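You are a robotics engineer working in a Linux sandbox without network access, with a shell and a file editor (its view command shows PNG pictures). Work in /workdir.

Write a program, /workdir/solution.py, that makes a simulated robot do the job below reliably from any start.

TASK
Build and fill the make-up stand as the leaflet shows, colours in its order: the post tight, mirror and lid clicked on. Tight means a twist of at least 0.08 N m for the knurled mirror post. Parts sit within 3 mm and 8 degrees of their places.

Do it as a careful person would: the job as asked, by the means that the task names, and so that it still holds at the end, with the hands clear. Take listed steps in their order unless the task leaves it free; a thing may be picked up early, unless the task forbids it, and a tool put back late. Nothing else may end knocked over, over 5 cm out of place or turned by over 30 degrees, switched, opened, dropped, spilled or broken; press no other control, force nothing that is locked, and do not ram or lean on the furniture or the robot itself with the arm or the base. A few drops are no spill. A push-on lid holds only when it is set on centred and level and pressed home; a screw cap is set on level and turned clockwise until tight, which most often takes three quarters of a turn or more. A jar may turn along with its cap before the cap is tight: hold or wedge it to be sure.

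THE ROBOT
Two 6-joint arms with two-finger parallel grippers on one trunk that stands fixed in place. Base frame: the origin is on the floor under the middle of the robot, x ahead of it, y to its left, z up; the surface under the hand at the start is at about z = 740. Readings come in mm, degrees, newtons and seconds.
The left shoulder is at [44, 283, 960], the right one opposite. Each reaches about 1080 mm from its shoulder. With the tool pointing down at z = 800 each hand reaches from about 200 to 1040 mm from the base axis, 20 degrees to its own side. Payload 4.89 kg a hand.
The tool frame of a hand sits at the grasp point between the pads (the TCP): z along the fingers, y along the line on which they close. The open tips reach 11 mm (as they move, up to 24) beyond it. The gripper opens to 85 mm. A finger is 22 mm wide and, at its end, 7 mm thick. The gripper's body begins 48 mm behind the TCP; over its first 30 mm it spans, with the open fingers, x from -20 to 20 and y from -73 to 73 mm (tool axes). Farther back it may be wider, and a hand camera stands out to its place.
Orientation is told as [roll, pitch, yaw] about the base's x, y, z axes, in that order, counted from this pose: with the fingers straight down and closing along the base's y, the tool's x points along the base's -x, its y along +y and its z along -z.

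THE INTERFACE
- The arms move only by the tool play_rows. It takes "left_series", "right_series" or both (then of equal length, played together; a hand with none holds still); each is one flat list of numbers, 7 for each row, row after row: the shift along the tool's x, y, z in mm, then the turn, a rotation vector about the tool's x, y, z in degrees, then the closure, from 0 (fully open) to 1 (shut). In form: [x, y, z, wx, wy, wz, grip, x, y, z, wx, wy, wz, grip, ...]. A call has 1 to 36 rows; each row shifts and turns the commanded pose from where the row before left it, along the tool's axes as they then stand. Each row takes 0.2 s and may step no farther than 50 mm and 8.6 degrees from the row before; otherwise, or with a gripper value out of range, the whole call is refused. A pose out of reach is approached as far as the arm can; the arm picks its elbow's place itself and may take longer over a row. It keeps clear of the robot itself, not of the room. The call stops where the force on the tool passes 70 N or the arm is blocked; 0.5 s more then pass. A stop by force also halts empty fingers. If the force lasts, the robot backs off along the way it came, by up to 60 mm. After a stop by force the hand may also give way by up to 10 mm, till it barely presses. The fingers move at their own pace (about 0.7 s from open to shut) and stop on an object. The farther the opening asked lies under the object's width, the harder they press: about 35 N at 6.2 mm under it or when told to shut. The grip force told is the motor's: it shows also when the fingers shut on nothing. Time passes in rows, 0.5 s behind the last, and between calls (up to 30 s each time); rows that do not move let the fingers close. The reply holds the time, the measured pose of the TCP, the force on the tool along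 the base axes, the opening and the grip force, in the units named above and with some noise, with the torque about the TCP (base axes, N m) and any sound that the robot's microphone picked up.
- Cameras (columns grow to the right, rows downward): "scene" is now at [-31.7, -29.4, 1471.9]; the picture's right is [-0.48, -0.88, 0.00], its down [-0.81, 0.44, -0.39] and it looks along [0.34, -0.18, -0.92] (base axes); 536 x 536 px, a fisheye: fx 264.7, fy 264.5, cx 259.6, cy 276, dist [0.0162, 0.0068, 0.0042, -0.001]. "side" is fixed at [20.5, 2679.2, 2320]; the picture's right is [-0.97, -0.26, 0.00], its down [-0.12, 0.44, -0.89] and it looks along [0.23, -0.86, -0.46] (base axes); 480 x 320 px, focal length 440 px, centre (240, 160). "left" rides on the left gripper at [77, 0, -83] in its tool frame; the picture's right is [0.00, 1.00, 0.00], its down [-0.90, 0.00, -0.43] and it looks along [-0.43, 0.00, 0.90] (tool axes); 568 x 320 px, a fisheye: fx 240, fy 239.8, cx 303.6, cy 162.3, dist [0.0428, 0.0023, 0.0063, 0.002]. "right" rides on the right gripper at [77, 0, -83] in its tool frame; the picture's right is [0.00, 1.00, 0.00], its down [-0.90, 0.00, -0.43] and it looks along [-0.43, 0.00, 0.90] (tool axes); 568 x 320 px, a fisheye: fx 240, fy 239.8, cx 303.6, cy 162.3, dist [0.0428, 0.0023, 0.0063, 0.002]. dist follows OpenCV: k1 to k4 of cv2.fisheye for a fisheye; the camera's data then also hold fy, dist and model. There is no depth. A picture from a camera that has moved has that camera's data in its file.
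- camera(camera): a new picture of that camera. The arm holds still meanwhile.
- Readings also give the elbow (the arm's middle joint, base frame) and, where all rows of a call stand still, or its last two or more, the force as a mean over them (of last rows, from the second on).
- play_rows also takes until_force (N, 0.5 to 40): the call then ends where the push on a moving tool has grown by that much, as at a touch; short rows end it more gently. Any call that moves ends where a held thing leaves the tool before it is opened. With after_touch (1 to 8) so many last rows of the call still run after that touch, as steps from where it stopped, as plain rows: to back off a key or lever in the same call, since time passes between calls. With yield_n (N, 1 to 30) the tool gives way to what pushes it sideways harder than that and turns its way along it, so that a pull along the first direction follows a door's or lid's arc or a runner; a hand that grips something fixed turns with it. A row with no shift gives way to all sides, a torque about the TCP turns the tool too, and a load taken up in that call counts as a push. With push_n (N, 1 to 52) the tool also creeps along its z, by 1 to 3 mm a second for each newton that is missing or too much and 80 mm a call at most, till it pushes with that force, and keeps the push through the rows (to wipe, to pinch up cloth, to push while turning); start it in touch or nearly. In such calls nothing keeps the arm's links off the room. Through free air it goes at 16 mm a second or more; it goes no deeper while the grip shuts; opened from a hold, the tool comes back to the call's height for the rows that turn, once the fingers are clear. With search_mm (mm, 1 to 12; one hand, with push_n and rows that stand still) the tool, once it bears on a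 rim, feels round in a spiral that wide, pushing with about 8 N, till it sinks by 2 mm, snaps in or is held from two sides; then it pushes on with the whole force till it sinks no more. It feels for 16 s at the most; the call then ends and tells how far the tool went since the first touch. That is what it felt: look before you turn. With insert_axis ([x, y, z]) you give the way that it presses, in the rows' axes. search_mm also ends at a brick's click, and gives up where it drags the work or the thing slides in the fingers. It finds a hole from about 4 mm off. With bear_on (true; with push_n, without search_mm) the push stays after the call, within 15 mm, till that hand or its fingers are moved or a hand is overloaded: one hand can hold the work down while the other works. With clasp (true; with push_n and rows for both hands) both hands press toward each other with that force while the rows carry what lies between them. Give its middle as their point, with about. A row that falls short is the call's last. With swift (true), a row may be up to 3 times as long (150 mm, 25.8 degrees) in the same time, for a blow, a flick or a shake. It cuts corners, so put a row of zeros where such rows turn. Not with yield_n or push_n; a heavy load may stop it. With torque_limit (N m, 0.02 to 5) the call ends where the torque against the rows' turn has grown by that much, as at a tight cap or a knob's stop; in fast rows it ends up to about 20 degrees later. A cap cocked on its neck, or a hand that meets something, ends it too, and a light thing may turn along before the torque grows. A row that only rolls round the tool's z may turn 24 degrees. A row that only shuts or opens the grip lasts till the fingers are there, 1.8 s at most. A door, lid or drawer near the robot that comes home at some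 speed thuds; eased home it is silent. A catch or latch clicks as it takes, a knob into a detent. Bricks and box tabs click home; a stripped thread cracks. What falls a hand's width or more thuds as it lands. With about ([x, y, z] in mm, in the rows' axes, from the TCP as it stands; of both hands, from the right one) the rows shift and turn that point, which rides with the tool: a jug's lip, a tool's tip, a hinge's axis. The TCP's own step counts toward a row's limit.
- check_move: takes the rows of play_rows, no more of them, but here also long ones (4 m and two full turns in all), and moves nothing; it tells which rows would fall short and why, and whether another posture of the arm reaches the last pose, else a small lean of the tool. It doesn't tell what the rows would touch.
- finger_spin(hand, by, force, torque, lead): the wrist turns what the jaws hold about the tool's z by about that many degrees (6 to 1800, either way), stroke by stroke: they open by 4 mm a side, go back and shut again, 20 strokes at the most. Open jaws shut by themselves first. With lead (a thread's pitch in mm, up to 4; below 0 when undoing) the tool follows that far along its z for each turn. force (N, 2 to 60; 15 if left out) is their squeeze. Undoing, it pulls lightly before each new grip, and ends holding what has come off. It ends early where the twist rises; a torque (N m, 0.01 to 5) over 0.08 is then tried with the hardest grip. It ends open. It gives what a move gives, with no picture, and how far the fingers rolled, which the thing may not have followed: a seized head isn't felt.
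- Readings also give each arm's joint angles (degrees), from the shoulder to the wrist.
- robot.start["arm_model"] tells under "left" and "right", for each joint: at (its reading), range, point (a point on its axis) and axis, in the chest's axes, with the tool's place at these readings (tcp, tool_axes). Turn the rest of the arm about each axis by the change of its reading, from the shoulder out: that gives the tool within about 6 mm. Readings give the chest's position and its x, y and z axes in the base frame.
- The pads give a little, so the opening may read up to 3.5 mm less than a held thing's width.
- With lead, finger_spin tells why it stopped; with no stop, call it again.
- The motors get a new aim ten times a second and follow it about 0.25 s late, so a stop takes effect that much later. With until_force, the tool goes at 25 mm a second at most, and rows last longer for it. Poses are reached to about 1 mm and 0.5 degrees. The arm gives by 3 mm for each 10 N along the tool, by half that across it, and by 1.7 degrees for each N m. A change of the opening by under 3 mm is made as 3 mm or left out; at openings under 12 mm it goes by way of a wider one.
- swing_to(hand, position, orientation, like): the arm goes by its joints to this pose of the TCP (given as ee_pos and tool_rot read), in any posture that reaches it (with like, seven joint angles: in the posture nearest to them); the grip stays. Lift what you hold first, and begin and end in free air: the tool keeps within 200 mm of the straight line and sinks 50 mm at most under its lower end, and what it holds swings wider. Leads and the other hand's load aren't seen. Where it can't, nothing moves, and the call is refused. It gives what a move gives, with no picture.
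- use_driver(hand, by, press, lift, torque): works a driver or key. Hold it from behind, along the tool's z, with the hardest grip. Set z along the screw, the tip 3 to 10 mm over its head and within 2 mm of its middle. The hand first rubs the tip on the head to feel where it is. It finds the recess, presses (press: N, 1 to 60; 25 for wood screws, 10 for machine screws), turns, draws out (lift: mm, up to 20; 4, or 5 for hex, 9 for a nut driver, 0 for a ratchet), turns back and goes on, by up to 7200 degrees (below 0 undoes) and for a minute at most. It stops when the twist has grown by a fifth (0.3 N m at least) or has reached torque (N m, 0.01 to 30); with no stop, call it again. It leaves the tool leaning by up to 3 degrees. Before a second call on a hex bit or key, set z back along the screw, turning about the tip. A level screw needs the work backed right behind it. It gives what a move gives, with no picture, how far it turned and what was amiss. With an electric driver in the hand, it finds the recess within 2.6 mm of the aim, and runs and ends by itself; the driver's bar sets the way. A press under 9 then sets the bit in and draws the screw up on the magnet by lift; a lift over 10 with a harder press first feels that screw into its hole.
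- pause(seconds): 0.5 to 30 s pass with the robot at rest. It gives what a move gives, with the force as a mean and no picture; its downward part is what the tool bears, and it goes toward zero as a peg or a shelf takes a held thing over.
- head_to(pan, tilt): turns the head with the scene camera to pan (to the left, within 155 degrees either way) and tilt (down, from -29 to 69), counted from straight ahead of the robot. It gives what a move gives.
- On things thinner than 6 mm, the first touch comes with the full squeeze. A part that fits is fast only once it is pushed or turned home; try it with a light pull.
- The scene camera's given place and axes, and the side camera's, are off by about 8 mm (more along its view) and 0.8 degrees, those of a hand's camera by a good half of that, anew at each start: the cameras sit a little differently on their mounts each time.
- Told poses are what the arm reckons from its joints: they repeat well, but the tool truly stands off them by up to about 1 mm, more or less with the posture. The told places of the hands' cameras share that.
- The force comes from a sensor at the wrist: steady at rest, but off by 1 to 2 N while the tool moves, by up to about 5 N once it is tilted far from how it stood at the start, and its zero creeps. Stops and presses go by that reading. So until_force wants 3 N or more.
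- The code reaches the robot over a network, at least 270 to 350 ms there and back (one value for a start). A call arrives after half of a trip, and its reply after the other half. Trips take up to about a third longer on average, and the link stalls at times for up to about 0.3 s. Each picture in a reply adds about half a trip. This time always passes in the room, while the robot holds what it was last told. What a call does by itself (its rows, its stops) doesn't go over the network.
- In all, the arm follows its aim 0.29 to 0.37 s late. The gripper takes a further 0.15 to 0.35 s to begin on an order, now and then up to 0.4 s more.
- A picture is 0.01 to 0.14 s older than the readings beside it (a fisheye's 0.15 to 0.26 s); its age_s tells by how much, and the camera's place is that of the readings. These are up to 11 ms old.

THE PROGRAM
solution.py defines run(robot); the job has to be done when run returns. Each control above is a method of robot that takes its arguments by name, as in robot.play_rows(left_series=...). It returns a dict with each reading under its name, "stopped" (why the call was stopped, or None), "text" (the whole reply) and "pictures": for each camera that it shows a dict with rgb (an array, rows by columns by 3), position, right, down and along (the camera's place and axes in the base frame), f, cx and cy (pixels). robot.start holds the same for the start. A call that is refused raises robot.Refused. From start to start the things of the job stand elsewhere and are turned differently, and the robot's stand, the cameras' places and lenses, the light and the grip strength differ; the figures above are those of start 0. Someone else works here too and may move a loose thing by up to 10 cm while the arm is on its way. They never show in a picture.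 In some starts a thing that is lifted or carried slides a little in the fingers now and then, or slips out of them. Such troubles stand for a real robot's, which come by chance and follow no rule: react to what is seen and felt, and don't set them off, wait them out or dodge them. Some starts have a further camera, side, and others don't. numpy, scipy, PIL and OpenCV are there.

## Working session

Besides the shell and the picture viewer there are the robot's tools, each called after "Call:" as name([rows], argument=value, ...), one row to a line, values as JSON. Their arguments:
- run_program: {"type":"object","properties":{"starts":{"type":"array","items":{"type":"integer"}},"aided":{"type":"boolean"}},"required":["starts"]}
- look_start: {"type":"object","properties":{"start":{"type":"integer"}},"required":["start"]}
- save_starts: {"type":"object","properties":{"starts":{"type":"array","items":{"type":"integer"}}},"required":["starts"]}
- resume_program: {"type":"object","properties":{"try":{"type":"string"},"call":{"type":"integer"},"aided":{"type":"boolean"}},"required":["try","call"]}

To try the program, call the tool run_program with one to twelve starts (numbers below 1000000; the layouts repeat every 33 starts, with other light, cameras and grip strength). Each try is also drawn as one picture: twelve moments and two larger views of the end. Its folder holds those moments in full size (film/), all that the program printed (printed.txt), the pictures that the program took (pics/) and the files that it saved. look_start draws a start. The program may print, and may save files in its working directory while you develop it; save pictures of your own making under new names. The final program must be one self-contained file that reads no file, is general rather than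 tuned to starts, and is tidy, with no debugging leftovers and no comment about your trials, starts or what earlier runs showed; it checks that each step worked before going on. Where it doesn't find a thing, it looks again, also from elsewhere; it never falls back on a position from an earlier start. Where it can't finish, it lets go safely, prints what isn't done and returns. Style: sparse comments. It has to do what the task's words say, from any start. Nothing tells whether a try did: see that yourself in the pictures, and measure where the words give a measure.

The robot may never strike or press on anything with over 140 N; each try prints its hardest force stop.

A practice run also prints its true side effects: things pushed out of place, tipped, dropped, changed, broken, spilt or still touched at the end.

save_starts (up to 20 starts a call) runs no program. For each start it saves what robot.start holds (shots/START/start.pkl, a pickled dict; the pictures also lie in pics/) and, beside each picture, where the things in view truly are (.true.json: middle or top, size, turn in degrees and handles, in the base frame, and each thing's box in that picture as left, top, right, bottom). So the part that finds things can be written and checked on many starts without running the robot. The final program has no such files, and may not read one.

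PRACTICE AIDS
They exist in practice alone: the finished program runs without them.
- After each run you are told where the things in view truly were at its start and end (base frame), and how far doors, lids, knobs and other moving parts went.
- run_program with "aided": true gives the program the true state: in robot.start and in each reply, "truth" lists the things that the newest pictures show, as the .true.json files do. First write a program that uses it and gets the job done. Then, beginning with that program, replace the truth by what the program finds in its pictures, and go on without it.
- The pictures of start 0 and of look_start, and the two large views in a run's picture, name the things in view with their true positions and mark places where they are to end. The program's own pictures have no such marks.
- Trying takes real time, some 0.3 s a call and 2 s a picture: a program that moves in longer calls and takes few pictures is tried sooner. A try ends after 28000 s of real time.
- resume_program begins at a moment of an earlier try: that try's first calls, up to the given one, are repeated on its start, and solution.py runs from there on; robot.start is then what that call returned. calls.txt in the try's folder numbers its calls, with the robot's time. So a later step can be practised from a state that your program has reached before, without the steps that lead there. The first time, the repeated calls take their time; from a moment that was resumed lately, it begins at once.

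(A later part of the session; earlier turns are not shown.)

```bash
cd /workdir; cat src/d_arm.py src/e_plan.py
```

```text
# ---------------------------------------------------------------- arms

LIMITS = np.array([(-170, 170), (-95, 112), (2, 164), (-66, 273), (16, 135), (-171, 171)])
SAG = 16  # room kept under a carried thing, which may slide down in the fingers


def tool_pose(position, yaw=0.0, pitch=0.0):
    return pose(position, rot(yaw * Z) @ rot(pitch * Y) @ DOWN)


def backwards(tools):
    """The way on which a hand comes and goes: as near to straight up as the pads allow."""
    return unit(Z - tools[..., :3, 1] * tools[..., 2, 1, None])


@functools.cache
def hand_points(width):
    """Points on the gripper, each with the radius that it stands for."""
    shape, tip = hand_shape(width), tip_reach(width)
    fine, coarse = shape.skin(4)[0], shape.skin(14)[0]
    fine, coarse = fine[fine[:, 2] > tip - 25], coarse[coarse[:, 2] <= tip - 25]
    return np.vstack([fine, coarse]), np.r_[np.zeros(len(fine)), np.minimum((tip - 25 - coarse[:, 2]) / 6 + 1, 7)]


class Arm:
    def __init__(self, robot, side, world):
        self.robot, self.side, self.world, self.reading = robot, side, world, robot.start
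        self.shoulder = np.array([60, 420 * SIDES[side], 960])
        self.aim, self.opening, self.mount = self.at, min(85.0, self.width), np.eye(4)
        self.rest = tool_pose((450, 520 * SIDES[side], 1050))
        self.held = self.grasp = self.other = None
        self.heard, self.barred = "", []

    @property
    def at(self):
        turn = Rotation.from_euler("xyz", self.reading[self.side + "_tool_rot"], degrees=True)
        return pose(self.reading[self.side + "_ee_pos"], turn.as_matrix() @ DOWN)

    @property
    def width(self):
        return float(np.clip(self.reading[self.side + "_width"], 0, 85))

    @property
    def hand(self):
        return Thing("hand", hand_shape(round(self.width)), self.at)

    @property
    def force(self):
        return np.array(self.reading[self.side + "_force"])

    def posture(self, tools):
        """Joint angles, the reach to spare, and points along the wrist and forearm."""
        s, wrist = SIDES[self.side], tools[:, :3, 3] - 242 * tools[:, :3, 2] - self.shoulder
        heading = np.arctan2(wrist[:, 1], wrist[:, 0]) + s * np.arcsin(np.minimum(134 / norm(wrist[:, :2]), 1))
        plane = rot(np.degrees(heading)[:, None] * Z)
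        local = np.swapaxes(plane, 1, 2) @ tools[:, :3, :3] @ np.array([[-1, 0, 0], [0, 0, -s], [0, -s, 0]])
        lean, roll = np.arctan2(s * local[:, 0, 1], s * local[:, 2, 1]), np.arctan2(s * local[:, 1, 0], -s * local[:, 1, 2])
        out, across = plane[:, :, 0], plane[:, :, 1]
        knuckle = wrist - 100 * (np.cos(lean)[:, None] * out - np.sin(lean)[:, None] * Z)
        x, z = (knuckle * out).sum(1), knuckle[:, 2]
        bend = np.arccos(np.clip((x * x + z * z - 425 ** 2 - 392 ** 2) / (2 * 425 * 392), -1, 1))
        lift = np.arctan2(x, z) - np.arctan2(392 * np.sin(bend), 425 + 392 * np.cos(bend))
        joints = np.degrees(np.c_[heading, lift, bend, lift + bend - lean, np.arccos(np.clip(local[:, 1, 1], -1, 1)), roll])
        end, elbow = x[:, None] * out + z[:, None] * Z, 425 * (np.sin(lift)[:, None] * out + np.cos(lift)[:, None] * Z)
        links = [wrist + 70 * tools[:, :3, 2], wrist, knuckle, knuckle + 30 * s * -across, (knuckle + end) / 2]
        links += [end + share * (elbow - end) for share in (0, 0.2, 0.4, 0.7)]
        spare = np.where(((joints > LIMITS[:, 0]) & (joints < LIMITS[:, 1])).all(1), 817 - np.hypot(x, z), -99)
        return joints, spare, np.stack(links, 1) + self.shoulder

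    def spare(self, tools):
        return self.posture(tools.reshape(-1, 4, 4))[1].reshape(tools.shape[:-2])

    def body(self, tools, width):
        points, radii = hand_points(round(width))
        links = self.posture(tools)[2]
        return np.hstack([apply(tools, points), links]), np.r_[radii, np.full(links.shape[1], 62.0)]

    def room(self, tools, width, things, **options):
        flat = tools.reshape(-1, 4, 4)
        rooms = [clearance(*self.body(flat[i:i + 200], width), things, **options) for i in range(0, len(flat), 200)]
        return np.concatenate(rooms or [[]]).reshape(tools.shape[:-2])

    def obstacles(self, *without):
        return self.world.scene(self.held, *without) + self.world.fixtures + [self.other.hand]

    def call(self, control, **arguments):
        try:
            self.reading = getattr(self.robot, control)(**arguments)
        except self.robot.Refused as refusal:
            self.aim = self.at
            raise Trouble(f"{control} was refused: {refusal}") from None
        if self.reading["stopped"] or control == "finger_spin" or "push_n" in arguments:
            self.aim = self.at
        self.heard += "".join(line for line in self.reading["text"].splitlines() if line.startswith("heard"))
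        if self.reading["stopped"] or "heard" in self.reading["text"] or control == "finger_spin" or "push_n" in arguments: log("  ", self.side, self.reading["time_s"], self.at[:3, 3], self.force, self.width, [l[:400] for l in self.reading["text"].split("\n") if not l.startswith(("left", "right", "chest", "head ", "time_s", "truth")) and "as much as was asked" not in l])  #D
        if self.held:
            self.held.at = self.at @ inv(self.grasp)
            if "left the tool" in (self.reading["stopped"] or "") or self.width < 1.5:
                thing, self.held = self.held, None
                thing.lose()
                raise Trouble(f"the {thing.name} slipped out of the fingers")
        return self.reading["stopped"]

    def play(self, tools, **options):
        """Runs through the poses, a row each, and tells whether it was stopped. Shifts count in whole tenths."""
        tools = through(self.aim, tools, 48, 8.3)
        for i in range(0, len(tools), 36):
            start, rows = self.aim, []
            for tool in tools[i:i + 36]:
                step = inv(self.aim) @ tool
                shift, turn = step[:3, 3].round(1), turn_of(step[:3, :3]).round(2)
                self.aim = self.aim @ pose(shift, rot(turn))
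                rows += [*shift.tolist(), *turn.tolist(), 1 - self.opening / 85]
            line, straight = unit((self.aim - start)[:3, 3]), np.allclose(start[:3, :3], self.aim[:3, :3], atol=0.01)
            axes, stopped = self.aim[:3, :3], self.call("play_rows", **{self.side + "_series": rows}, **options)
            if stopped:
                if straight and "row's line" in stopped:
                    self.aim = pose(start[:3, 3] + line * (line @ (self.at - start)[:3, 3]), axes)
                return True
        return False

    def go(self, tool, step=40, turn_step=8, **options):
        return self.play(between(self.aim, tool, step, turn_step), **options)

    def settle(self, tool):
        """Goes to a pose nearby, and makes up for what the hand falls short of it."""
        for target in range(3):
            miss = (tool - self.at)[:3, 3]
            log("  settle", miss, turn_of(tool[:3, :3] @ self.at[:3, :3].T))  #D
            if target and norm(miss * (1, 1, 0.6)) < 0.5 or self.go(
                    shifted(self.aim, 0.7 * miss) if target else tool, step=2, until_force=7):
                return

    def follow(self, tools):
        """Runs through poses in free air."""
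        def miss():
            return norm((self.at - tools[-1])[:3, 3])
        stopped = self.play(np.concatenate([tools, tools[-1:]]))
        if not stopped and miss() > 1.6:
            stopped = self.play(tools[[-1, -1]])
        if not stopped and 1.6 < miss() < 15:
            log("  resync", (self.at - tools[-1])[:3, 3])  #D
            self.aim = self.at
            stopped = self.go(tools[-1], step=3)
        if stopped or miss() > 4 or norm(turn_of(self.at[:3, :3].T @ tools[-1][:3, :3])) > 2.5:
            log("short", self.side, self.aim[:3, 3], self.at[:3, 3], self.reading["stopped"], self.reading["text"][-300:])  #D
            self.aim = self.at
            raise NoWay(f"the {self.side} arm fell short")

    def back_off(self, distance):
        self.follow(between(self.aim, self.within_reach(shifted(self.aim, distance * backwards(self.aim))), 8, 8))

    def grip(self, opening):
        self.opening = float(np.clip(opening, 0, 85))
        self.play(self.aim[None].copy())

    def release(self, opening):
        self.held = None
        self.grip(opening)

    def path_room(self, tools):
        room = self.room(tools, max(self.width, self.opening), self.obstacles())
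        if self.held:
            points = apply(tools @ inv(self.grasp), self.held.shape.skin(5)[0])
            points = np.hstack([points, points - SAG * Z])
            room = np.minimum(room, clearance(points, np.zeros(points.shape[1]), self.obstacles()))
        return room

    def sweep(self, start, end, spin):
        """Poses from start to end that turn about the vertical by spin, drawn in where they would be out of reach."""
        unspun = pose(end[:3, 3], rot(-spin * Z) @ end[:3, :3])
        count = max(len(between(start, unspun, 25 if self.held else 45, 5.5)), int(abs(spin) / 6) + 1)
        share = np.arange(1, count + 1)[:, None] / count
        tools = pose(start[:3, 3] + share * (unspun - start)[:3, 3],
                     rot(share * spin * Z) @ start[:3, :3] @ rot(share * turn_of(start[:3, :3].T @ unspun[:3, :3])))
        return np.concatenate([self.within_reach(tools[:-1]), tools[-1:]])

    def route(self, target):
        """The lowest clear way to a pose: up, across and down."""
        start = self.aim
        ends = self.path_room(np.array([start, target]))
        turn = turn_of(target[:3, :3] @ start[:3, :3].T)[2]
        for margin, rise in itertools.product((12, 4), (None, 0, 15, 30, 50, 75, 100, 140, 190)):
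            corners = np.array([start, target])
            if rise is not None:
                corners = self.within_reach(shifted(corners, (corners[:, 2, 3].max() + rise - corners[:, 2, 3, None]) * Z))
            for spin in (turn, turn - 360 * np.sign(turn)):
                up, down = (between(a, b, 22, 8)[:None if norm((a - b)[:3, 3]) > 0.1 else 0]
                            for a, b in ((start, corners[0]), (corners[1], target)))
                tools = np.concatenate([up, self.sweep(*corners, spin), down])
                joints, spare, _ = self.posture(np.concatenate([start[None], tools]))
                if spare[2:].min(initial=9) > 1 and np.abs(np.diff(joints[:, 5])).max() < 90:
                    dense = through(start, tools, 14, 8)
                    need = np.min([np.full(len(dense), margin)] + [
                        room - 1.5 + 0.3 * np.maximum(norm((dense - end)[:, :2, 3]) - 5, 0)
                        for room, end in zip(ends, (start, target))], 0)
                    if (self.path_room(dense) >= need).all():
                        return tools
                    break
        raise NoWay(f"the {self.side} arm finds no clear way")

    def within_reach(self, tools):
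        inward = unit((self.shoulder - tools[..., :3, 3]) * (1, 1, 0))
        options = shifted(tools[..., None, :, :], np.arange(0, 160, 4)[:, None] * inward[..., None, :])
        return shifted(tools, 4 * np.argmax(self.spare(options) > 3, -1)[..., None] * inward)

    def move(self, target):
        if not self.other.held:
            self.other.park()
        try:
            self.follow(self.route(target))
        except NoWay:
            self.barred.append(target)
            raise

    def park(self):
        if norm((self.aim - self.rest)[:3, 3]) > 20:
            self.follow(self.route(self.rest))

    def look(self):
        self.play(self.aim[None].copy())
        reply = self.robot.camera(camera=self.side)
        view = View(reply["pictures"][self.side], self.mount, self.at, self.width)
        keep(view, self, reply.get("truth"))  #D
        return view


# ---------------------------------------------------------------- planning

Grasp = collections.namedtuple("Grasp", "tool width cost")
Plan = collections.namedtuple("Plan", "cost arm grasp")
ENTER_GAP, LEAVE_GAP, STEEPEST = 14, 7, 77
MEETING = np.array([680, 0, 990])
AROUND = pose(axes=rot(np.arange(0, 360, 15)[:, None] * Z))


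def grasps(width, points, pitches, bites, closings=(Y,), approach=-Z, cost=0.0):
    """The finger tips pass a point by the bite, the tool pitched about the line on which they close."""
    return [Grasp(pose(point, np.c_[np.cross(closing, approach), closing, approach] @ rot(pitch * Y))
                  @ pose((0, 0, bite - tip_reach(width))), width, cost + (max(bites) - bite) / 8)
            for point, closing, bite in itertools.product(points, closings, bites)
            for pitch in sorted({*pitches, *(-p for p in pitches)})]


def divider_grasps(*places):
    return [grasp for x, cost in places for grasp in grasps(4, [(x, 0, 23), (-x, 0, 23)], (0, 15, 30), (9, 4), cost=cost)
            + grasps(30, [(x, 0, 15), (-x, 0, 15)], (0, 20), (1,), (Z, -Z), Y, 2)]


PITCHES = range(0, 136, 15)
GRASPS = {
    "base": grasps(7, [(x, FRAME_Y + y, 25) for x in COLUMNS for y in (-37.5, 37.5)], (0, 20, 40), (9, 3), (Y, -Y))
    + grasps(7, [(x, y, 25) for x in (-73.5, 73.5) for y in ROWS.values()], (0, 20, 40), (9, 3), (X, -X), cost=0.5),
    "rack": grasps(11, [at[:3, 3] + 3 * Z for name, at in RACK_PLACES.items() if "short" in name], (0,), (1.5,), (Y, -Y)),
    "long divider": grasps(4, [(0, 0, 18)], (0, 15, 30), (9, 6)) + divider_grasps((18, 1), (54, 8)),
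    "short divider": divider_grasps((18, 1)),
    "post": grasps(17, [(0, 0, 42)], (0, 15, 30, 49, 60, 75, 98, 120), (10, 6, 3, 1)),
    "mirror": grasps(12, [(0, 0, 88)], (0, 15, 30, 45), (9,)) + grasps(18, [(0, 0, 6)], (0, 20), (7, 4), (X, -X), Y, 2),
    "cup": grasps(48, [(0, 0, 66)], PITCHES, (10,)),
    "pot": grasps(48, [(0, 0, 36)], PITCHES, (10,)),
    "lid": grasps(18, [(0, 0, 19)], range(0, 91, 15), (6, 3, 1)) + grasps(48, [(0, 0, 7.5)], range(0, 181, 15), (5,), cost=2),
    "polish": grasps(16, [(0, 0, 56)], PITCHES, (10, 6, 3)),
    "lipstick": grasps(21, [(0, 0, 52)], PITCHES, (10, 5, 1))}


@functools.cache
def grasps_of(thing):
    listed = next(GRASPS[name] for name in GRASPS if thing.name.endswith(name))

    def clear(grasp):
        points, radii = hand_points(round(grasp.width + ENTER_GAP))
        return (thing.shape.distance(apply(grasp.tool, points)) - radii).min() > 0.9
    return list(filter(clear, listed))


def turns_of(thing):
    """The turns that leave a thing looking the same."""
    return AROUND[::{"base": 24, "rack": 24, "divider": 12, "mirror": 12}.get(kind(thing), 1)]


class Seat:
    """A place for a thing, on the table or on an anchor.

    The thing meets the anchor's rim at the height of the entry and, once it is in, bears at the height of the catch."""

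    def __init__(self, offset, anchor=None, entry=0, catch=0):
        self.offset, self.anchor, self.entry, self.catch = offset, anchor, entry, catch

    @property
    def at(self):
        return self.anchor.at @ self.offset if self.anchor else self.offset


def effort(arm, tools, steepest=STEEPEST):
    """A rating of tool poses by tilt, reach and twist of the wrist; infinite where the arm can't work."""
    flat = tools.reshape(-1, 4, 4)
    joints, spare, _ = arm.posture(flat)
    spare = np.minimum(spare, arm.spare(shifted(flat, 45 * Z)))
    tilt, wrist = angle(flat[:, :3, 2], -Z), np.abs(joints[:, 5])
    cost = tilt / 15 + np.maximum(tilt - 50, 0) / 5 + np.maximum(30 - spare, 0) / 15 + wrist / 300 + np.maximum(wrist - 140, 0) / 10
    for tool in arm.barred:
        cost += 5 * (norm((flat - tool)[:, :2, 3]) < 30) * (np.abs(flat - tool)[:, :3, :3].max((1, 2)) < 0.2)
    return np.where((spare > 5) & (tilt < steepest), cost, np.inf).reshape(tools.shape[:-2])


def hold_costs(arm, thing, at, grasp, gap, steepest=STEEPEST):
    """A rating of holding a thing at a pose, for each of its turns, with the room for the hand taken into account."""
    tools, others = at @ turns_of(thing) @ grasp.tool, arm.world.scene(thing) + arm.world.fixtures
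    costs = effort(arm, tools, steepest)
    for rise, opening in ((0, 0), (0, gap), (15, gap), (40, gap)):
        open_to = np.flatnonzero(costs < np.inf)
        room = arm.room(shifted(tools, rise * backwards(tools))[open_to], grasp.width + opening, others, table_factor=3)
        costs[open_to] += np.where(room > 0.4, 2 / np.clip(room, 0.4, 12), np.inf)
    return costs


def plan(arms, thing, start, goal, steepest=STEEPEST):
    """The best way for one arm to take a thing from one pose to another, or None."""
    turns, listed, options = turns_of(thing), grasps_of(thing), []
    tools = turns @ np.array([grasp.tool for grasp in listed])[:, None]
    for arm in arms:
        bounds = effort(arm, start @ tools).min(1) + effort(arm, goal @ tools, steepest).min(1)
        options += [(bound + grasp.cost + 1, arm, grasp) for bound, grasp in zip(bounds, listed)]
    best = Plan(np.inf, None, None)
    for bound, arm, grasp in sorted(options, key=lambda option: option[0]):
        if bound >= best.cost:
            break
        taking = hold_costs(arm, thing, start, grasp, ENTER_GAP)
        if taking.min() < best.cost:
            cost = grasp.cost + taking.min() + hold_costs(arm, thing, goal, grasp, LEAVE_GAP, steepest).min()
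            if cost < best.cost:
                best = Plan(cost, arm, grasp._replace(tool=turns[taking.argmin()] @ grasp.tool))
    return best if best.arm else None


def holds(arm, thing, at, gap, steepest=STEEPEST):
    """All ways in which an arm can hold a thing at a pose, the best first."""
    options = []
    for grasp in grasps_of(thing):
        costs = hold_costs(arm, thing, at, grasp, gap, steepest) + grasp.cost
        options += [Plan(costs[i], arm, grasp._replace(tool=turns_of(thing)[i] @ grasp.tool))
                    for i in np.argsort(costs)[:2] if costs[i] < np.inf]
    return sorted(options, key=lambda option: option.cost)


def plan_handover(giver, thing, goal, steepest):
    """How one arm takes a thing, where it holds it out, and how the other takes it over for the goal."""
    taker, turns, best = giver.other, turns_of(thing), (np.inf,)
    rolls = rot(np.array([(0, 0, yaw) for yaw in (0, -25, 25)]))[:, None] @ rot(np.arange(0, 360, 20)[:, None] * Y)
    for give, take in itertools.product(holds(giver, thing, thing.at, ENTER_GAP)[:12],
                                        holds(taker, thing, goal, LEAVE_GAP, steepest)[:30]):
        if give.cost + take.cost + 6 > best[0]:
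            continue
        first, seconds = give.grasp.tool, turns[::1 + (len(turns) > 2)] @ take.grasp.tool
        points, radii = hand_points(round(take.grasp.width + ENTER_GAP))
        shape = hand_shape(round(give.grasp.width + ENTER_GAP))
        for second in seconds[angle(seconds[:, :3, 2], first[:3, 2]) > 55]:
            room = (shape.distance(apply(inv(first) @ second, points)) - radii).min()
            if room < 3:
                continue
            apart = unit(first[:3, 2] - second[:3, 2]) * -SIDES[giver.side]
            aside = unit(np.cross(apart, (0.3, 0.5, 0.8)))
            axes = rolls.reshape(-1, 3, 3) @ np.array([aside, apart, np.cross(aside, apart)])
            meetings = pose(MEETING - axes @ thing.shape.centre, axes)
            costs = give.cost + take.cost + 12 / min(room, 20) + sum(
                effort(arm, meetings @ tool, 110) / 3 for arm, tool in ((giver, first), (taker, second)))
            if costs.min() < best[0]:
                best = costs.min(), give, meetings[costs.argmin()], take._replace(grasp=take.grasp._replace(tool=second))
    return best[1:]


def footprint_gaps(thing, poses, points):
    """How far the points lie from the outline of a thing at each of the poses."""
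    local = apply(inv(poses), points)[..., :2] - thing.shape.centre[:2]
    return norm(np.maximum(np.abs(local) - (thing.shape.high - thing.shape.low)[:2] / 2, 0))


def low_points(thing):
    points = apply(thing.at, thing.shape.skin(12)[0])
    return points[points[:, 2] < TABLE + 130]


def free_spots(world, thing, arms, keep_out=()):
    """Places on the table at which a thing can stand for one of the arms, the best first."""
    spots = np.stack(np.meshgrid(np.arange(560, 1000, 20), np.arange(-560, 561, 20), TABLE), -1).reshape(-1, 3)
    radius = (thing.shape.high - thing.shape.low)[:2].max() / 2
    taken = np.vstack([low_points(other) for other in [*world.scene(thing), *world.fixtures, *keep_out]])
    room = np.minimum(cKDTree(taken[:, :2]).query(spots[:, :2])[0], world.table.margin(spots)) - radius
    tools = np.stack([tool_pose(spots + 50 * Z, yaw, pitch) for yaw in (-45, 0, 45) for pitch in (0, -25)])
    costs = np.min([effort(arm, tools).min(0) for arm in arms], 0) + norm(spots - thing.centre) / 150
    costs += np.where(room > 12, 90 / np.clip(room, 12, 60), np.inf)
    while costs.min() < np.inf:
        spot = spots[costs.argmin()]
        costs[norm(spots - spot) < 50] = np.inf
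        yield spot


def resting(thing, spot, yaw, tilt):
    axes = rot(yaw * Z) @ rot(tilt * X)
    lowest = (thing.shape.skin(1.5)[0] @ axes[2]).min()
    return pose(spot - axes @ thing.shape.centre * (1, 1, 0) - lowest * Z, axes)


def best_site(world, arms, carrier, needs):
    """Where to slide the base or the rack so that the arms can work on it, and what stands in the way.

    Each need is a set of tool poses on the carrier and, for each arm, the price of serving it with that arm."""
    changes = np.stack(np.meshgrid(np.arange(-240, 61, 15), np.arange(-240, 241, 15),
                                   np.arange(-60, 61, 15) * (carrier is world.base)), -1).reshape(-1, 3)
    changes = np.unique(changes, axis=0)
    prices = norm(changes) / 12 + 6 * changes.any(1)
    others = [*world.scene(*world.group(carrier)), *world.fixtures]
    points = [low_points(other) for other in others]
    gaps_now = [footprint_gaps(carrier, carrier.at, part).min(initial=99) for part in points]
    tools, firsts = np.concatenate([need[0] for need in needs]), np.cumsum([0] + [len(need[0]) for need in needs[:-1]])
    best = np.inf, None, []
    for i in np.argsort(prices):
        if prices[i] >= best[0]:
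            break
        site = pose(carrier.at[:3, 3] + (*changes[i, :2], 0), rot(changes[i, 2] * Z) @ carrier.at[:3, :3])
        cost = prices[i] + np.min([np.minimum.reduceat(effort(arm, site @ tools), firsts) + [need[1][arm] for need in needs]
                                   for arm in arms], 0).sum()
        if cost < best[0]:
            way = between(carrier.at, site, 10, 4)
            blockers = [other for other, part, gap in zip(others, points, gaps_now)
                        if footprint_gaps(carrier, way, part).min(initial=99) < min(gap - 0.1, 10)]
            cost += sum(np.inf if other in (world.base, world.rack, *world.carrier, *world.fixtures) else 7 for other in blockers)
            if cost < best[0] and (not changes[i].any() or world.table.margin(apply(site, carrier.shape.skin(60)[0])).min() > 5
                                   and plan(arms, carrier, carrier.at, site)):
                best = cost, site, blockers
    log("site", carrier.name, round(best[0], 1), None if best[1] is None else ((best[1] - carrier.at)[:2, 3], round(yaw_of(best[1] @ inv(carrier.at)))), [b.name for b in best[2]])  #D
    if best[1] is None:
        raise Trouble(f"there is no place within reach for the {carrier.name}")
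    return best[1:]
```

```bash
cd /workdir; cat src/f_job.py
```

```text
# ---------------------------------------------------------------- the robot's skills

SURVEY = ((600, 330, 1020, 0, 85), (620, 60, 1020, 0, 55), (790, 150, 980, 90, 85), (830, 400, 980, -90, 30))
FOUND, SURE = 0.3, 0.45
MOVED = 7
TWIST, PITCH = 0.14, 1.25


class Worker:
    def __init__(self, robot):
        self.world = World()
        self.arms = [Arm(robot, side, self.world) for side in SIDES]
        self.arms[0].other, self.arms[1].other = self.arms[::-1]

    def holder(self):
        return next((arm for arm in self.arms if arm.held), None)

    def survey(self):
        views = []
        for arm, (x, y, z, yaw, opening) in itertools.product(self.arms, SURVEY):
            arm.opening = opening
            arm.move(tool_pose((x, y * SIDES[arm.side], z), yaw * SIDES[arm.side]))
            views.append(arm.look())
        return views

    def look_round(self, arm, spot, height):
        """Pictures of a spot from three sides."""
        arm.opening, views = arm.opening if arm.held else 85, []
        for yaw in (80, 0, -80):
            tool = tool_pose((*spot[:2], height), yaw + yaw_of(np.c_[spot - arm.shoulder]))
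            for rise in (0, 40, 80):
                with contextlib.suppress(NoWay):
                    arm.move(arm.within_reach(shifted(tool, 15 * tool[:3, 0] + rise * Z)))
                    views.append(arm.look())
                    break
        return views

    def calibrate(self, arm):
        """Measures how the arm's camera sits on its mount, from close views of the base."""
        base = self.world.base
        for _ in range(3):
            views = self.look_round(arm, base.centre, 865)
            if views and max(self.track(view, base) for view in views[::-1][:1] + views[:1]) < MOVED:
                self.world.calibrate(views, (4, 3, 2, 2))
                log("mount", arm.side, arm.mount[:3, 3], turn_of(arm.mount[:3, :3]), base.at[:3, 3])  #D
                return

    def find(self, thing, guesses=()):
        """Looks for a thing round where it was last seen, then over the whole table, then all round the base."""
        world, tumbled = self.world, thing not in (self.world.base, self.world.rack)

        def look_at(spot):
            for _ in range(3):
                views = self.look_round(self.holder() or self.arms[int(spot[1] < 0)], spot, 930)
                rating = world.locate(thing, views, (spot, 300), tumbled, guesses) if views else 0
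                if rating < FOUND or norm((thing.centre - spot)[:2]) < 70:
                    break
                spot = thing.centre
            if rating > SURE:
                self.review(views, thing)
            return rating > SURE

        spot = thing.last_seen if thing.at is None else thing.centre
        if spot is not None and look_at(spot):
            return
        if not self.holder():
            if world.locate(thing, self.survey(), None, tumbled, guesses) > FOUND / 2 and look_at(thing.centre):
                return
            if any(look_at(apply(world.base.at, (x, y, 0))) for x in (-130, 130) for y in (-90, 90)):
                return
        if tumbled:
            thing.at = None
        raise Trouble(f"the {thing.name} can't be found")

    def review(self, views, culprit):
        """Notes what else has been knocked out of place."""
        world = self.world
        for thing in filter(is_round, world.scene(culprit)):
            if norm(thing.centre - culprit.centre) < 250 and world.colour_score(thing, views) < -0.2:
                log("knocked", thing.name, world.colour_score(thing, views))  #D
                before = thing.at
                if world.locate(thing, views, (thing.centre, 250), True, [before]) < SURE:
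                    thing.at = before
                elif mismatch(thing, thing.at, before)[0] > 4:
                    world.carrier.pop(thing, None)

    def track(self, view, thing):
        """Brings a thing's pose up to date from a close view, and gives how far that moved it."""
        world, before = self.world, thing.at
        world.put(thing, best_nudge(view, world.scene(), world.group(thing)) @ before)
        rating = world.refine(thing, [view], reaches=(4, 2, 2))
        log("  track", thing.name, round(rating, 2), (thing.at - before)[:3, 3])  #D
        if rating < SURE:
            seen = thing.at
            if world.locate(thing, [view], (thing.centre, 130)) < max(rating + 0.2, SURE):
                world.put(thing, seen)
                if rating < FOUND:
                    self.find(thing, [before])
        world.check_mouth(thing, [view])
        return norm((thing.at - before)[:3, 3])

    def watch(self, view, thing):
        if self.track(view, self.world.carrier.get(thing, thing)) > MOVED:
            raise Moved(f"the {thing.name} is not where it was")

    def close_on(self, arm, thing, grasp):
        """Goes the last bit to a grasp and shuts the fingers."""
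        tool = thing.at @ grasp.tool
        if arm.go(tool, step=3, until_force=6):
            if norm((arm.at - tool)[:3, 3]) > 4:
                raise Trouble(f"the fingers met something on their way to the {thing.name}")
            arm.go(shifted(arm.aim, 0.8 * Z))
        arm.grip(grasp.width - 7)
        slip = (inv(tool) @ arm.at)[:3, 3]
        log("  gripped", arm.width, slip, arm.force)  #D
        if not max(grasp.width - 4, 2) < arm.width < grasp.width + 2.5:
            arm.grip(grasp.width + ENTER_GAP)
            raise Trouble(f"the fingers missed the {thing.name}")
        arm.grasp = grasp.tool @ pose(slip * (1, 0, 1))

    def take_hold(self, thing, way):
        arm, tool = way.arm, thing.at @ way.grasp.tool
        tips = apply(tool, (0, 0, tip_reach(way.grasp.width)))[2]
        rise = backwards(tool) * max(35, apply(thing.at, thing.shape.skin(12)[0])[:, 2].max() + 15 - tips)
        arm.opening = way.grasp.width + ENTER_GAP
        log("pick", thing.name, arm.side, round(way.cost, 1), "tilt", round(angle(tool[:3, 2], -Z)), "yaw", round(yaw_of(tool[:3, :3] @ DOWN)), tool[:3, 3])  #D
        arm.move(arm.within_reach(shifted(tool, rise)))
        self.watch(arm.look(), thing)
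        arm.go(shifted(thing.at @ way.grasp.tool, 0.8 * rise))
        self.close_on(arm, thing, way.grasp)

    def pick(self, thing, way):
        self.take_hold(thing, way)
        self.world.carrier.pop(thing, None)
        way.arm.held, thing.taken_from = thing, thing.at
        way.arm.back_off(25)

    def slide(self, carrier, site):
        way = plan(self.arms, carrier, carrier.at, site)
        if not way:
            raise Trouble(f"the {carrier.name} can't be taken hold of")
        self.take_hold(carrier, way)
        arm = way.arm
        arm.play(between(carrier.at, site, 5, 2) @ arm.grasp, until_force=20)
        self.world.put(carrier, arm.at @ inv(arm.grasp))
        self.world.put(carrier, standing(*carrier.at[:2, 3], yaw_of(carrier.at)))
        arm.grip(way.grasp.width + ENTER_GAP)
        arm.back_off(60)
        self.track(arm.look(), carrier)

    def hand_over(self, thing, give, meeting, take):
        giver, taker = give.arm, take.arm
        self.pick(thing, give)
        giver.move(meeting @ giver.grasp)
        taker.opening = take.grasp.width + ENTER_GAP
        log("handover", giver.aim[:3, 2], (meeting @ take.grasp.tool)[:3, 2])  #D
        try:
            taker.move(thing.at @ take.grasp.tool @ pose(-55 * Z))
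            view, before = taker.look(), thing.at
            fit([view], [thing, giver.hand], [([thing], giver.at, (2, 2, 2, 2, 3, 2))], (7, 5, 3, 2))
            log("  held out", round(support([view], [thing, giver.hand], [thing]), 2), (thing.at - before)[:3, 3], turn_of(thing.at[:3, :3] @ before[:3, :3].T))  #D
            taker.go(thing.at @ take.grasp.tool @ pose(-40 * Z))
            self.close_on(taker, thing, take.grasp)
        except Trouble:
            taker.go(taker.aim @ pose(-50 * Z), step=10)
            taker.park()
            raise
        giver.release(give.grasp.width + ENTER_GAP)
        taker.held, thing.taken_from = thing, thing.at
        giver.go(giver.aim @ pose(-70 * Z), step=10)
        giver.park()

    def sight(self, arm, seat):
        """Measures the seat and the thing in the hand in one picture, and gives how far the thing has slid."""
        world, thing, view = self.world, arm.held, arm.look()
        if seat.anchor:
            self.watch(view, seat.anchor)
            if seat.anchor in world.carrier:
                world.refine(seat.anchor, [view], (1, 1, 0.01, 0.01, 0.01, 0.01), (4, 2, 2))
        before, points = thing.at, thing.shape.skin(12)[0]
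        world.locate_in_hand(thing, view)
        arm.grasp = inv(thing.at) @ arm.at
        return norm(apply(thing.at, points) - apply(before, points)).max()

    def hover(self, arm, seat, steepest):
        """Brings the held thing over its seat, and gives the turn in which it is to go in."""
        thing = arm.held
        for _ in range(3):
            costs = hold_costs(arm, thing, seat.at, Grasp(arm.grasp, arm.width, 0), LEAVE_GAP, steepest)
            if costs.min() == np.inf:
                raise NoWay(f"the {thing.name} can't be put there as it is held")
            costs += angle((seat.at @ turns_of(thing) @ arm.grasp)[:, :3, 0], arm.aim[:3, 0]) / 200
            turn = turns_of(thing)[costs.argmin()]
            log("place", thing.name, arm.side, round(costs.min(), 1), "yaw", round(yaw_of((seat.at @ turn @ arm.grasp)[:3, :3] @ DOWN)), seat.at[:3, 3])  #D
            arm.move(shifted(seat.at @ turn @ arm.grasp, (seat.entry + SAG + 8) * Z))
            if self.sight(arm, seat) < 5:
                arm.go(shifted(seat.at @ turn @ arm.grasp, (seat.entry + 7) * Z), step=3, until_force=6)
                if self.sight(arm, seat) < 3:
                    return turn
        raise Trouble(f"the {thing.name} keeps sliding in the fingers")

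    def place(self, arm, seat, steepest=STEEPEST):
        thing, width = arm.held, arm.width
        turn = self.hover(arm, seat, steepest)
        if seat.anchor and kind(thing) == "divider":
            self.slot_in(arm, seat.at @ turn, seat.entry > FRAME_DEPTH)
        else:
            home = seat.at @ turn @ arm.grasp
            arm.settle(shifted(home, (seat.entry + 4) * Z))
            self.sink(arm, home, min((seat.entry + seat.catch) / 2, seat.catch + 6) if seat.anchor else 12)
        threaded = seat.anchor and kind(thing) == "post"
        if threaded:
            self.screw(arm)
        fast = threaded or not seat.catch or self.click(arm, 7)
        arm.release(width + LEAVE_GAP)
        thing.at = seat.at @ turn
        arm.back_off(45)
        if not fast:
            self.push_home(arm, thing)

    def touch_down(self, arm, home, force=4):
        """Lowers the hand till it bears, and gives how far above home that is."""
        if not arm.go(shifted(arm.aim, -((arm.aim - home)[2, 3] + 30) * Z), step=1.2, until_force=force):
            raise Trouble("the hand finds no support")
        log("  lowered", (inv(home) @ arm.at)[:3, 3])  #D
        return (arm.at - home)[2, 3]

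    def sink(self, arm, home, limit):
        """Lowers the held thing till it bears, and feels for the way in if that is too high up."""
        if self.touch_down(arm, home) > limit:
            arm.play(np.array([arm.aim] * 2), push_n=9, search_mm=4, insert_axis=(-Z @ arm.aim[:3, :3]).tolist())
            if (arm.at - home)[2, 3] > limit:
                raise Trouble(f"the {arm.held.name} does not go in")

    def wipe(self, arm, goal, stations):
        """Leads the held divider through stations, each reached in so many rows.

        A station gives the heights of the near and the far end over the frame, the shifts along and across,
        and how wide the divider wipes along, across, and with its far end."""
        half, end = arm.held.shape.high[0], np.sign(arm.grasp[0, 0])
        counts, *columns = np.array(stations, float).T
        rows = np.arange(1, counts.sum() + 1)
        near, far, along, across, *widths = (np.interp(rows, np.cumsum(counts), column) for column in columns)
        stir, sway, swing = (width * np.sin(2 * np.pi * rows / period) for width, period in zip(widths, (12, 14, 17)))
        shifts = np.c_[end * (along + stir), across + sway + swing / 2, FRAME_DEPTH + (near + far) / 2]
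        turns = np.degrees(end * np.c_[0 * rows, far - near, -swing] / (2 * half))
        if arm.play(goal @ pose(shifts, rot(turns)) @ arm.grasp, until_force=18):
            raise Trouble(f"the {arm.held.name} does not go in")
        log("  wiped", stations[-1][1:3], (inv(arm.aim) @ arm.at)[:3, 3] * (-end, 1, -1), arm.force @ arm.at[:3, :3] * (-end, 1, -1), end * (np.array(arm.reading[arm.side + "_ft_torque"]) @ arm.at[:3, :3]))  #D

    def slot_in(self, arm, goal, crossing):
        """Levels a divider on the frame beside its grooves, then eases it in: near end, far end, middle."""
        if crossing:
            self.wipe(arm, goal, [(0, 21, 21, 0, 0, 0, 0, 0), (6, 18, 18, 0, 8, 2.6, 0, 0), (42, 10, 10, 0, 8, 2.6, 0, 0),
                                  (24, 7, 7, 0, 8, 0.3, 0, 0)])
        else:
            self.wipe(arm, goal, [(0, 7, 7, 0, 0, 0, 0, 0), (6, 7, 7, 0, 8, 0, 0, 0)])
        level = goal @ pose(FRAME_DEPTH * Z) @ arm.grasp
        self.touch_down(arm, level)
        arm.go(shifted(arm.aim, -8.5 * Z), step=1)
        slid = (arm.at - level)[2, 3]
        log("  lowered", np.array([0, 0, -slid]), arm.force)  #D
        arm.go(shifted(level, (slid + 2) * Z), step=3)
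        if not -3.5 < slid < 9:
            raise Trouble(f"the {arm.held.name} does not bear on the frame")
        arm.grasp, play = pose(slid * Z) @ arm.grasp, 2.5 if crossing else 3.4
        self.wipe(arm, goal, [(0, 2, 2, 0, 8, 0, 0, 0), (10, 1.5, 5, 0, 0, 0, 0, 0), (3, 1.5, 5, 0, 0, 0, 2, 0),
                              (18, 0.5, 5, -2.4, 0, 0, 2, 0), (32, -2.5, 3, -play, 0, 0, 2, 0),
                              (21, -2.5, 2.5, play, 0, 0, 1.8, 0), (14, -1.8, 1.5, play, 0, 0, 0.4, 0),
                              (8, -1.8, 0, play + 0.2, 0, 0, 0, 2.5), (43, -1.8, -2.2, play + 0.5, 0, 0, 0, 2.5),
                              (4, -2, -2.4, play, 0, 1.2, 1.2, 1.5), (58, -4.5, -4.5, play - 0.5, 0, 1.8, 1.6, 2),
                              (5, -5, -5, play - 0.5, 0, 0, 0, 0)])
        if self.touch_down(arm, goal @ arm.grasp) > 2.5:
            raise Trouble(f"the {arm.held.name} does not go in")

    def click(self, arm, steps):
        """Presses down, a little harder with each step, and tells whether a snap was heard."""
        arm.heard = ""
        for _ in range(steps):
            arm.go(shifted(arm.aim, -2 * Z), step=1)
            log("  press", arm.at[:3, 3], arm.force)  #D
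            if "snap" in arm.heard or arm.force[2] > 42:
                break
        arm.go(shifted(arm.aim, (arm.at - arm.aim)[2, 3] * Z), step=2)
        return "snap" in arm.heard

    def push_home(self, arm, thing):
        """Presses on a part's top with the shut fingers, which can push harder than they can hold."""
        top = pose(apply(thing.at, thing.shape.high * Z), arm.aim[:3, :3]) @ pose(-tip_reach(0) * Z)
        arm.go(shifted(top, 22 * Z), step=8)
        arm.grip(0)
        self.touch_down(arm, top)
        fast = self.click(arm, 14)
        arm.back_off(30)
        if not fast:
            raise Trouble(f"the {thing.name} does not click on")

    def screw(self, arm):
        arm.held = None
        for _ in range(3):
            arm.call("finger_spin", hand=arm.side, by=1300, force=20, torque=TWIST, lead=PITCH)
            if "torque asked for" in arm.reading["text"]:
                return
        raise Trouble("the post does not get tight")
```

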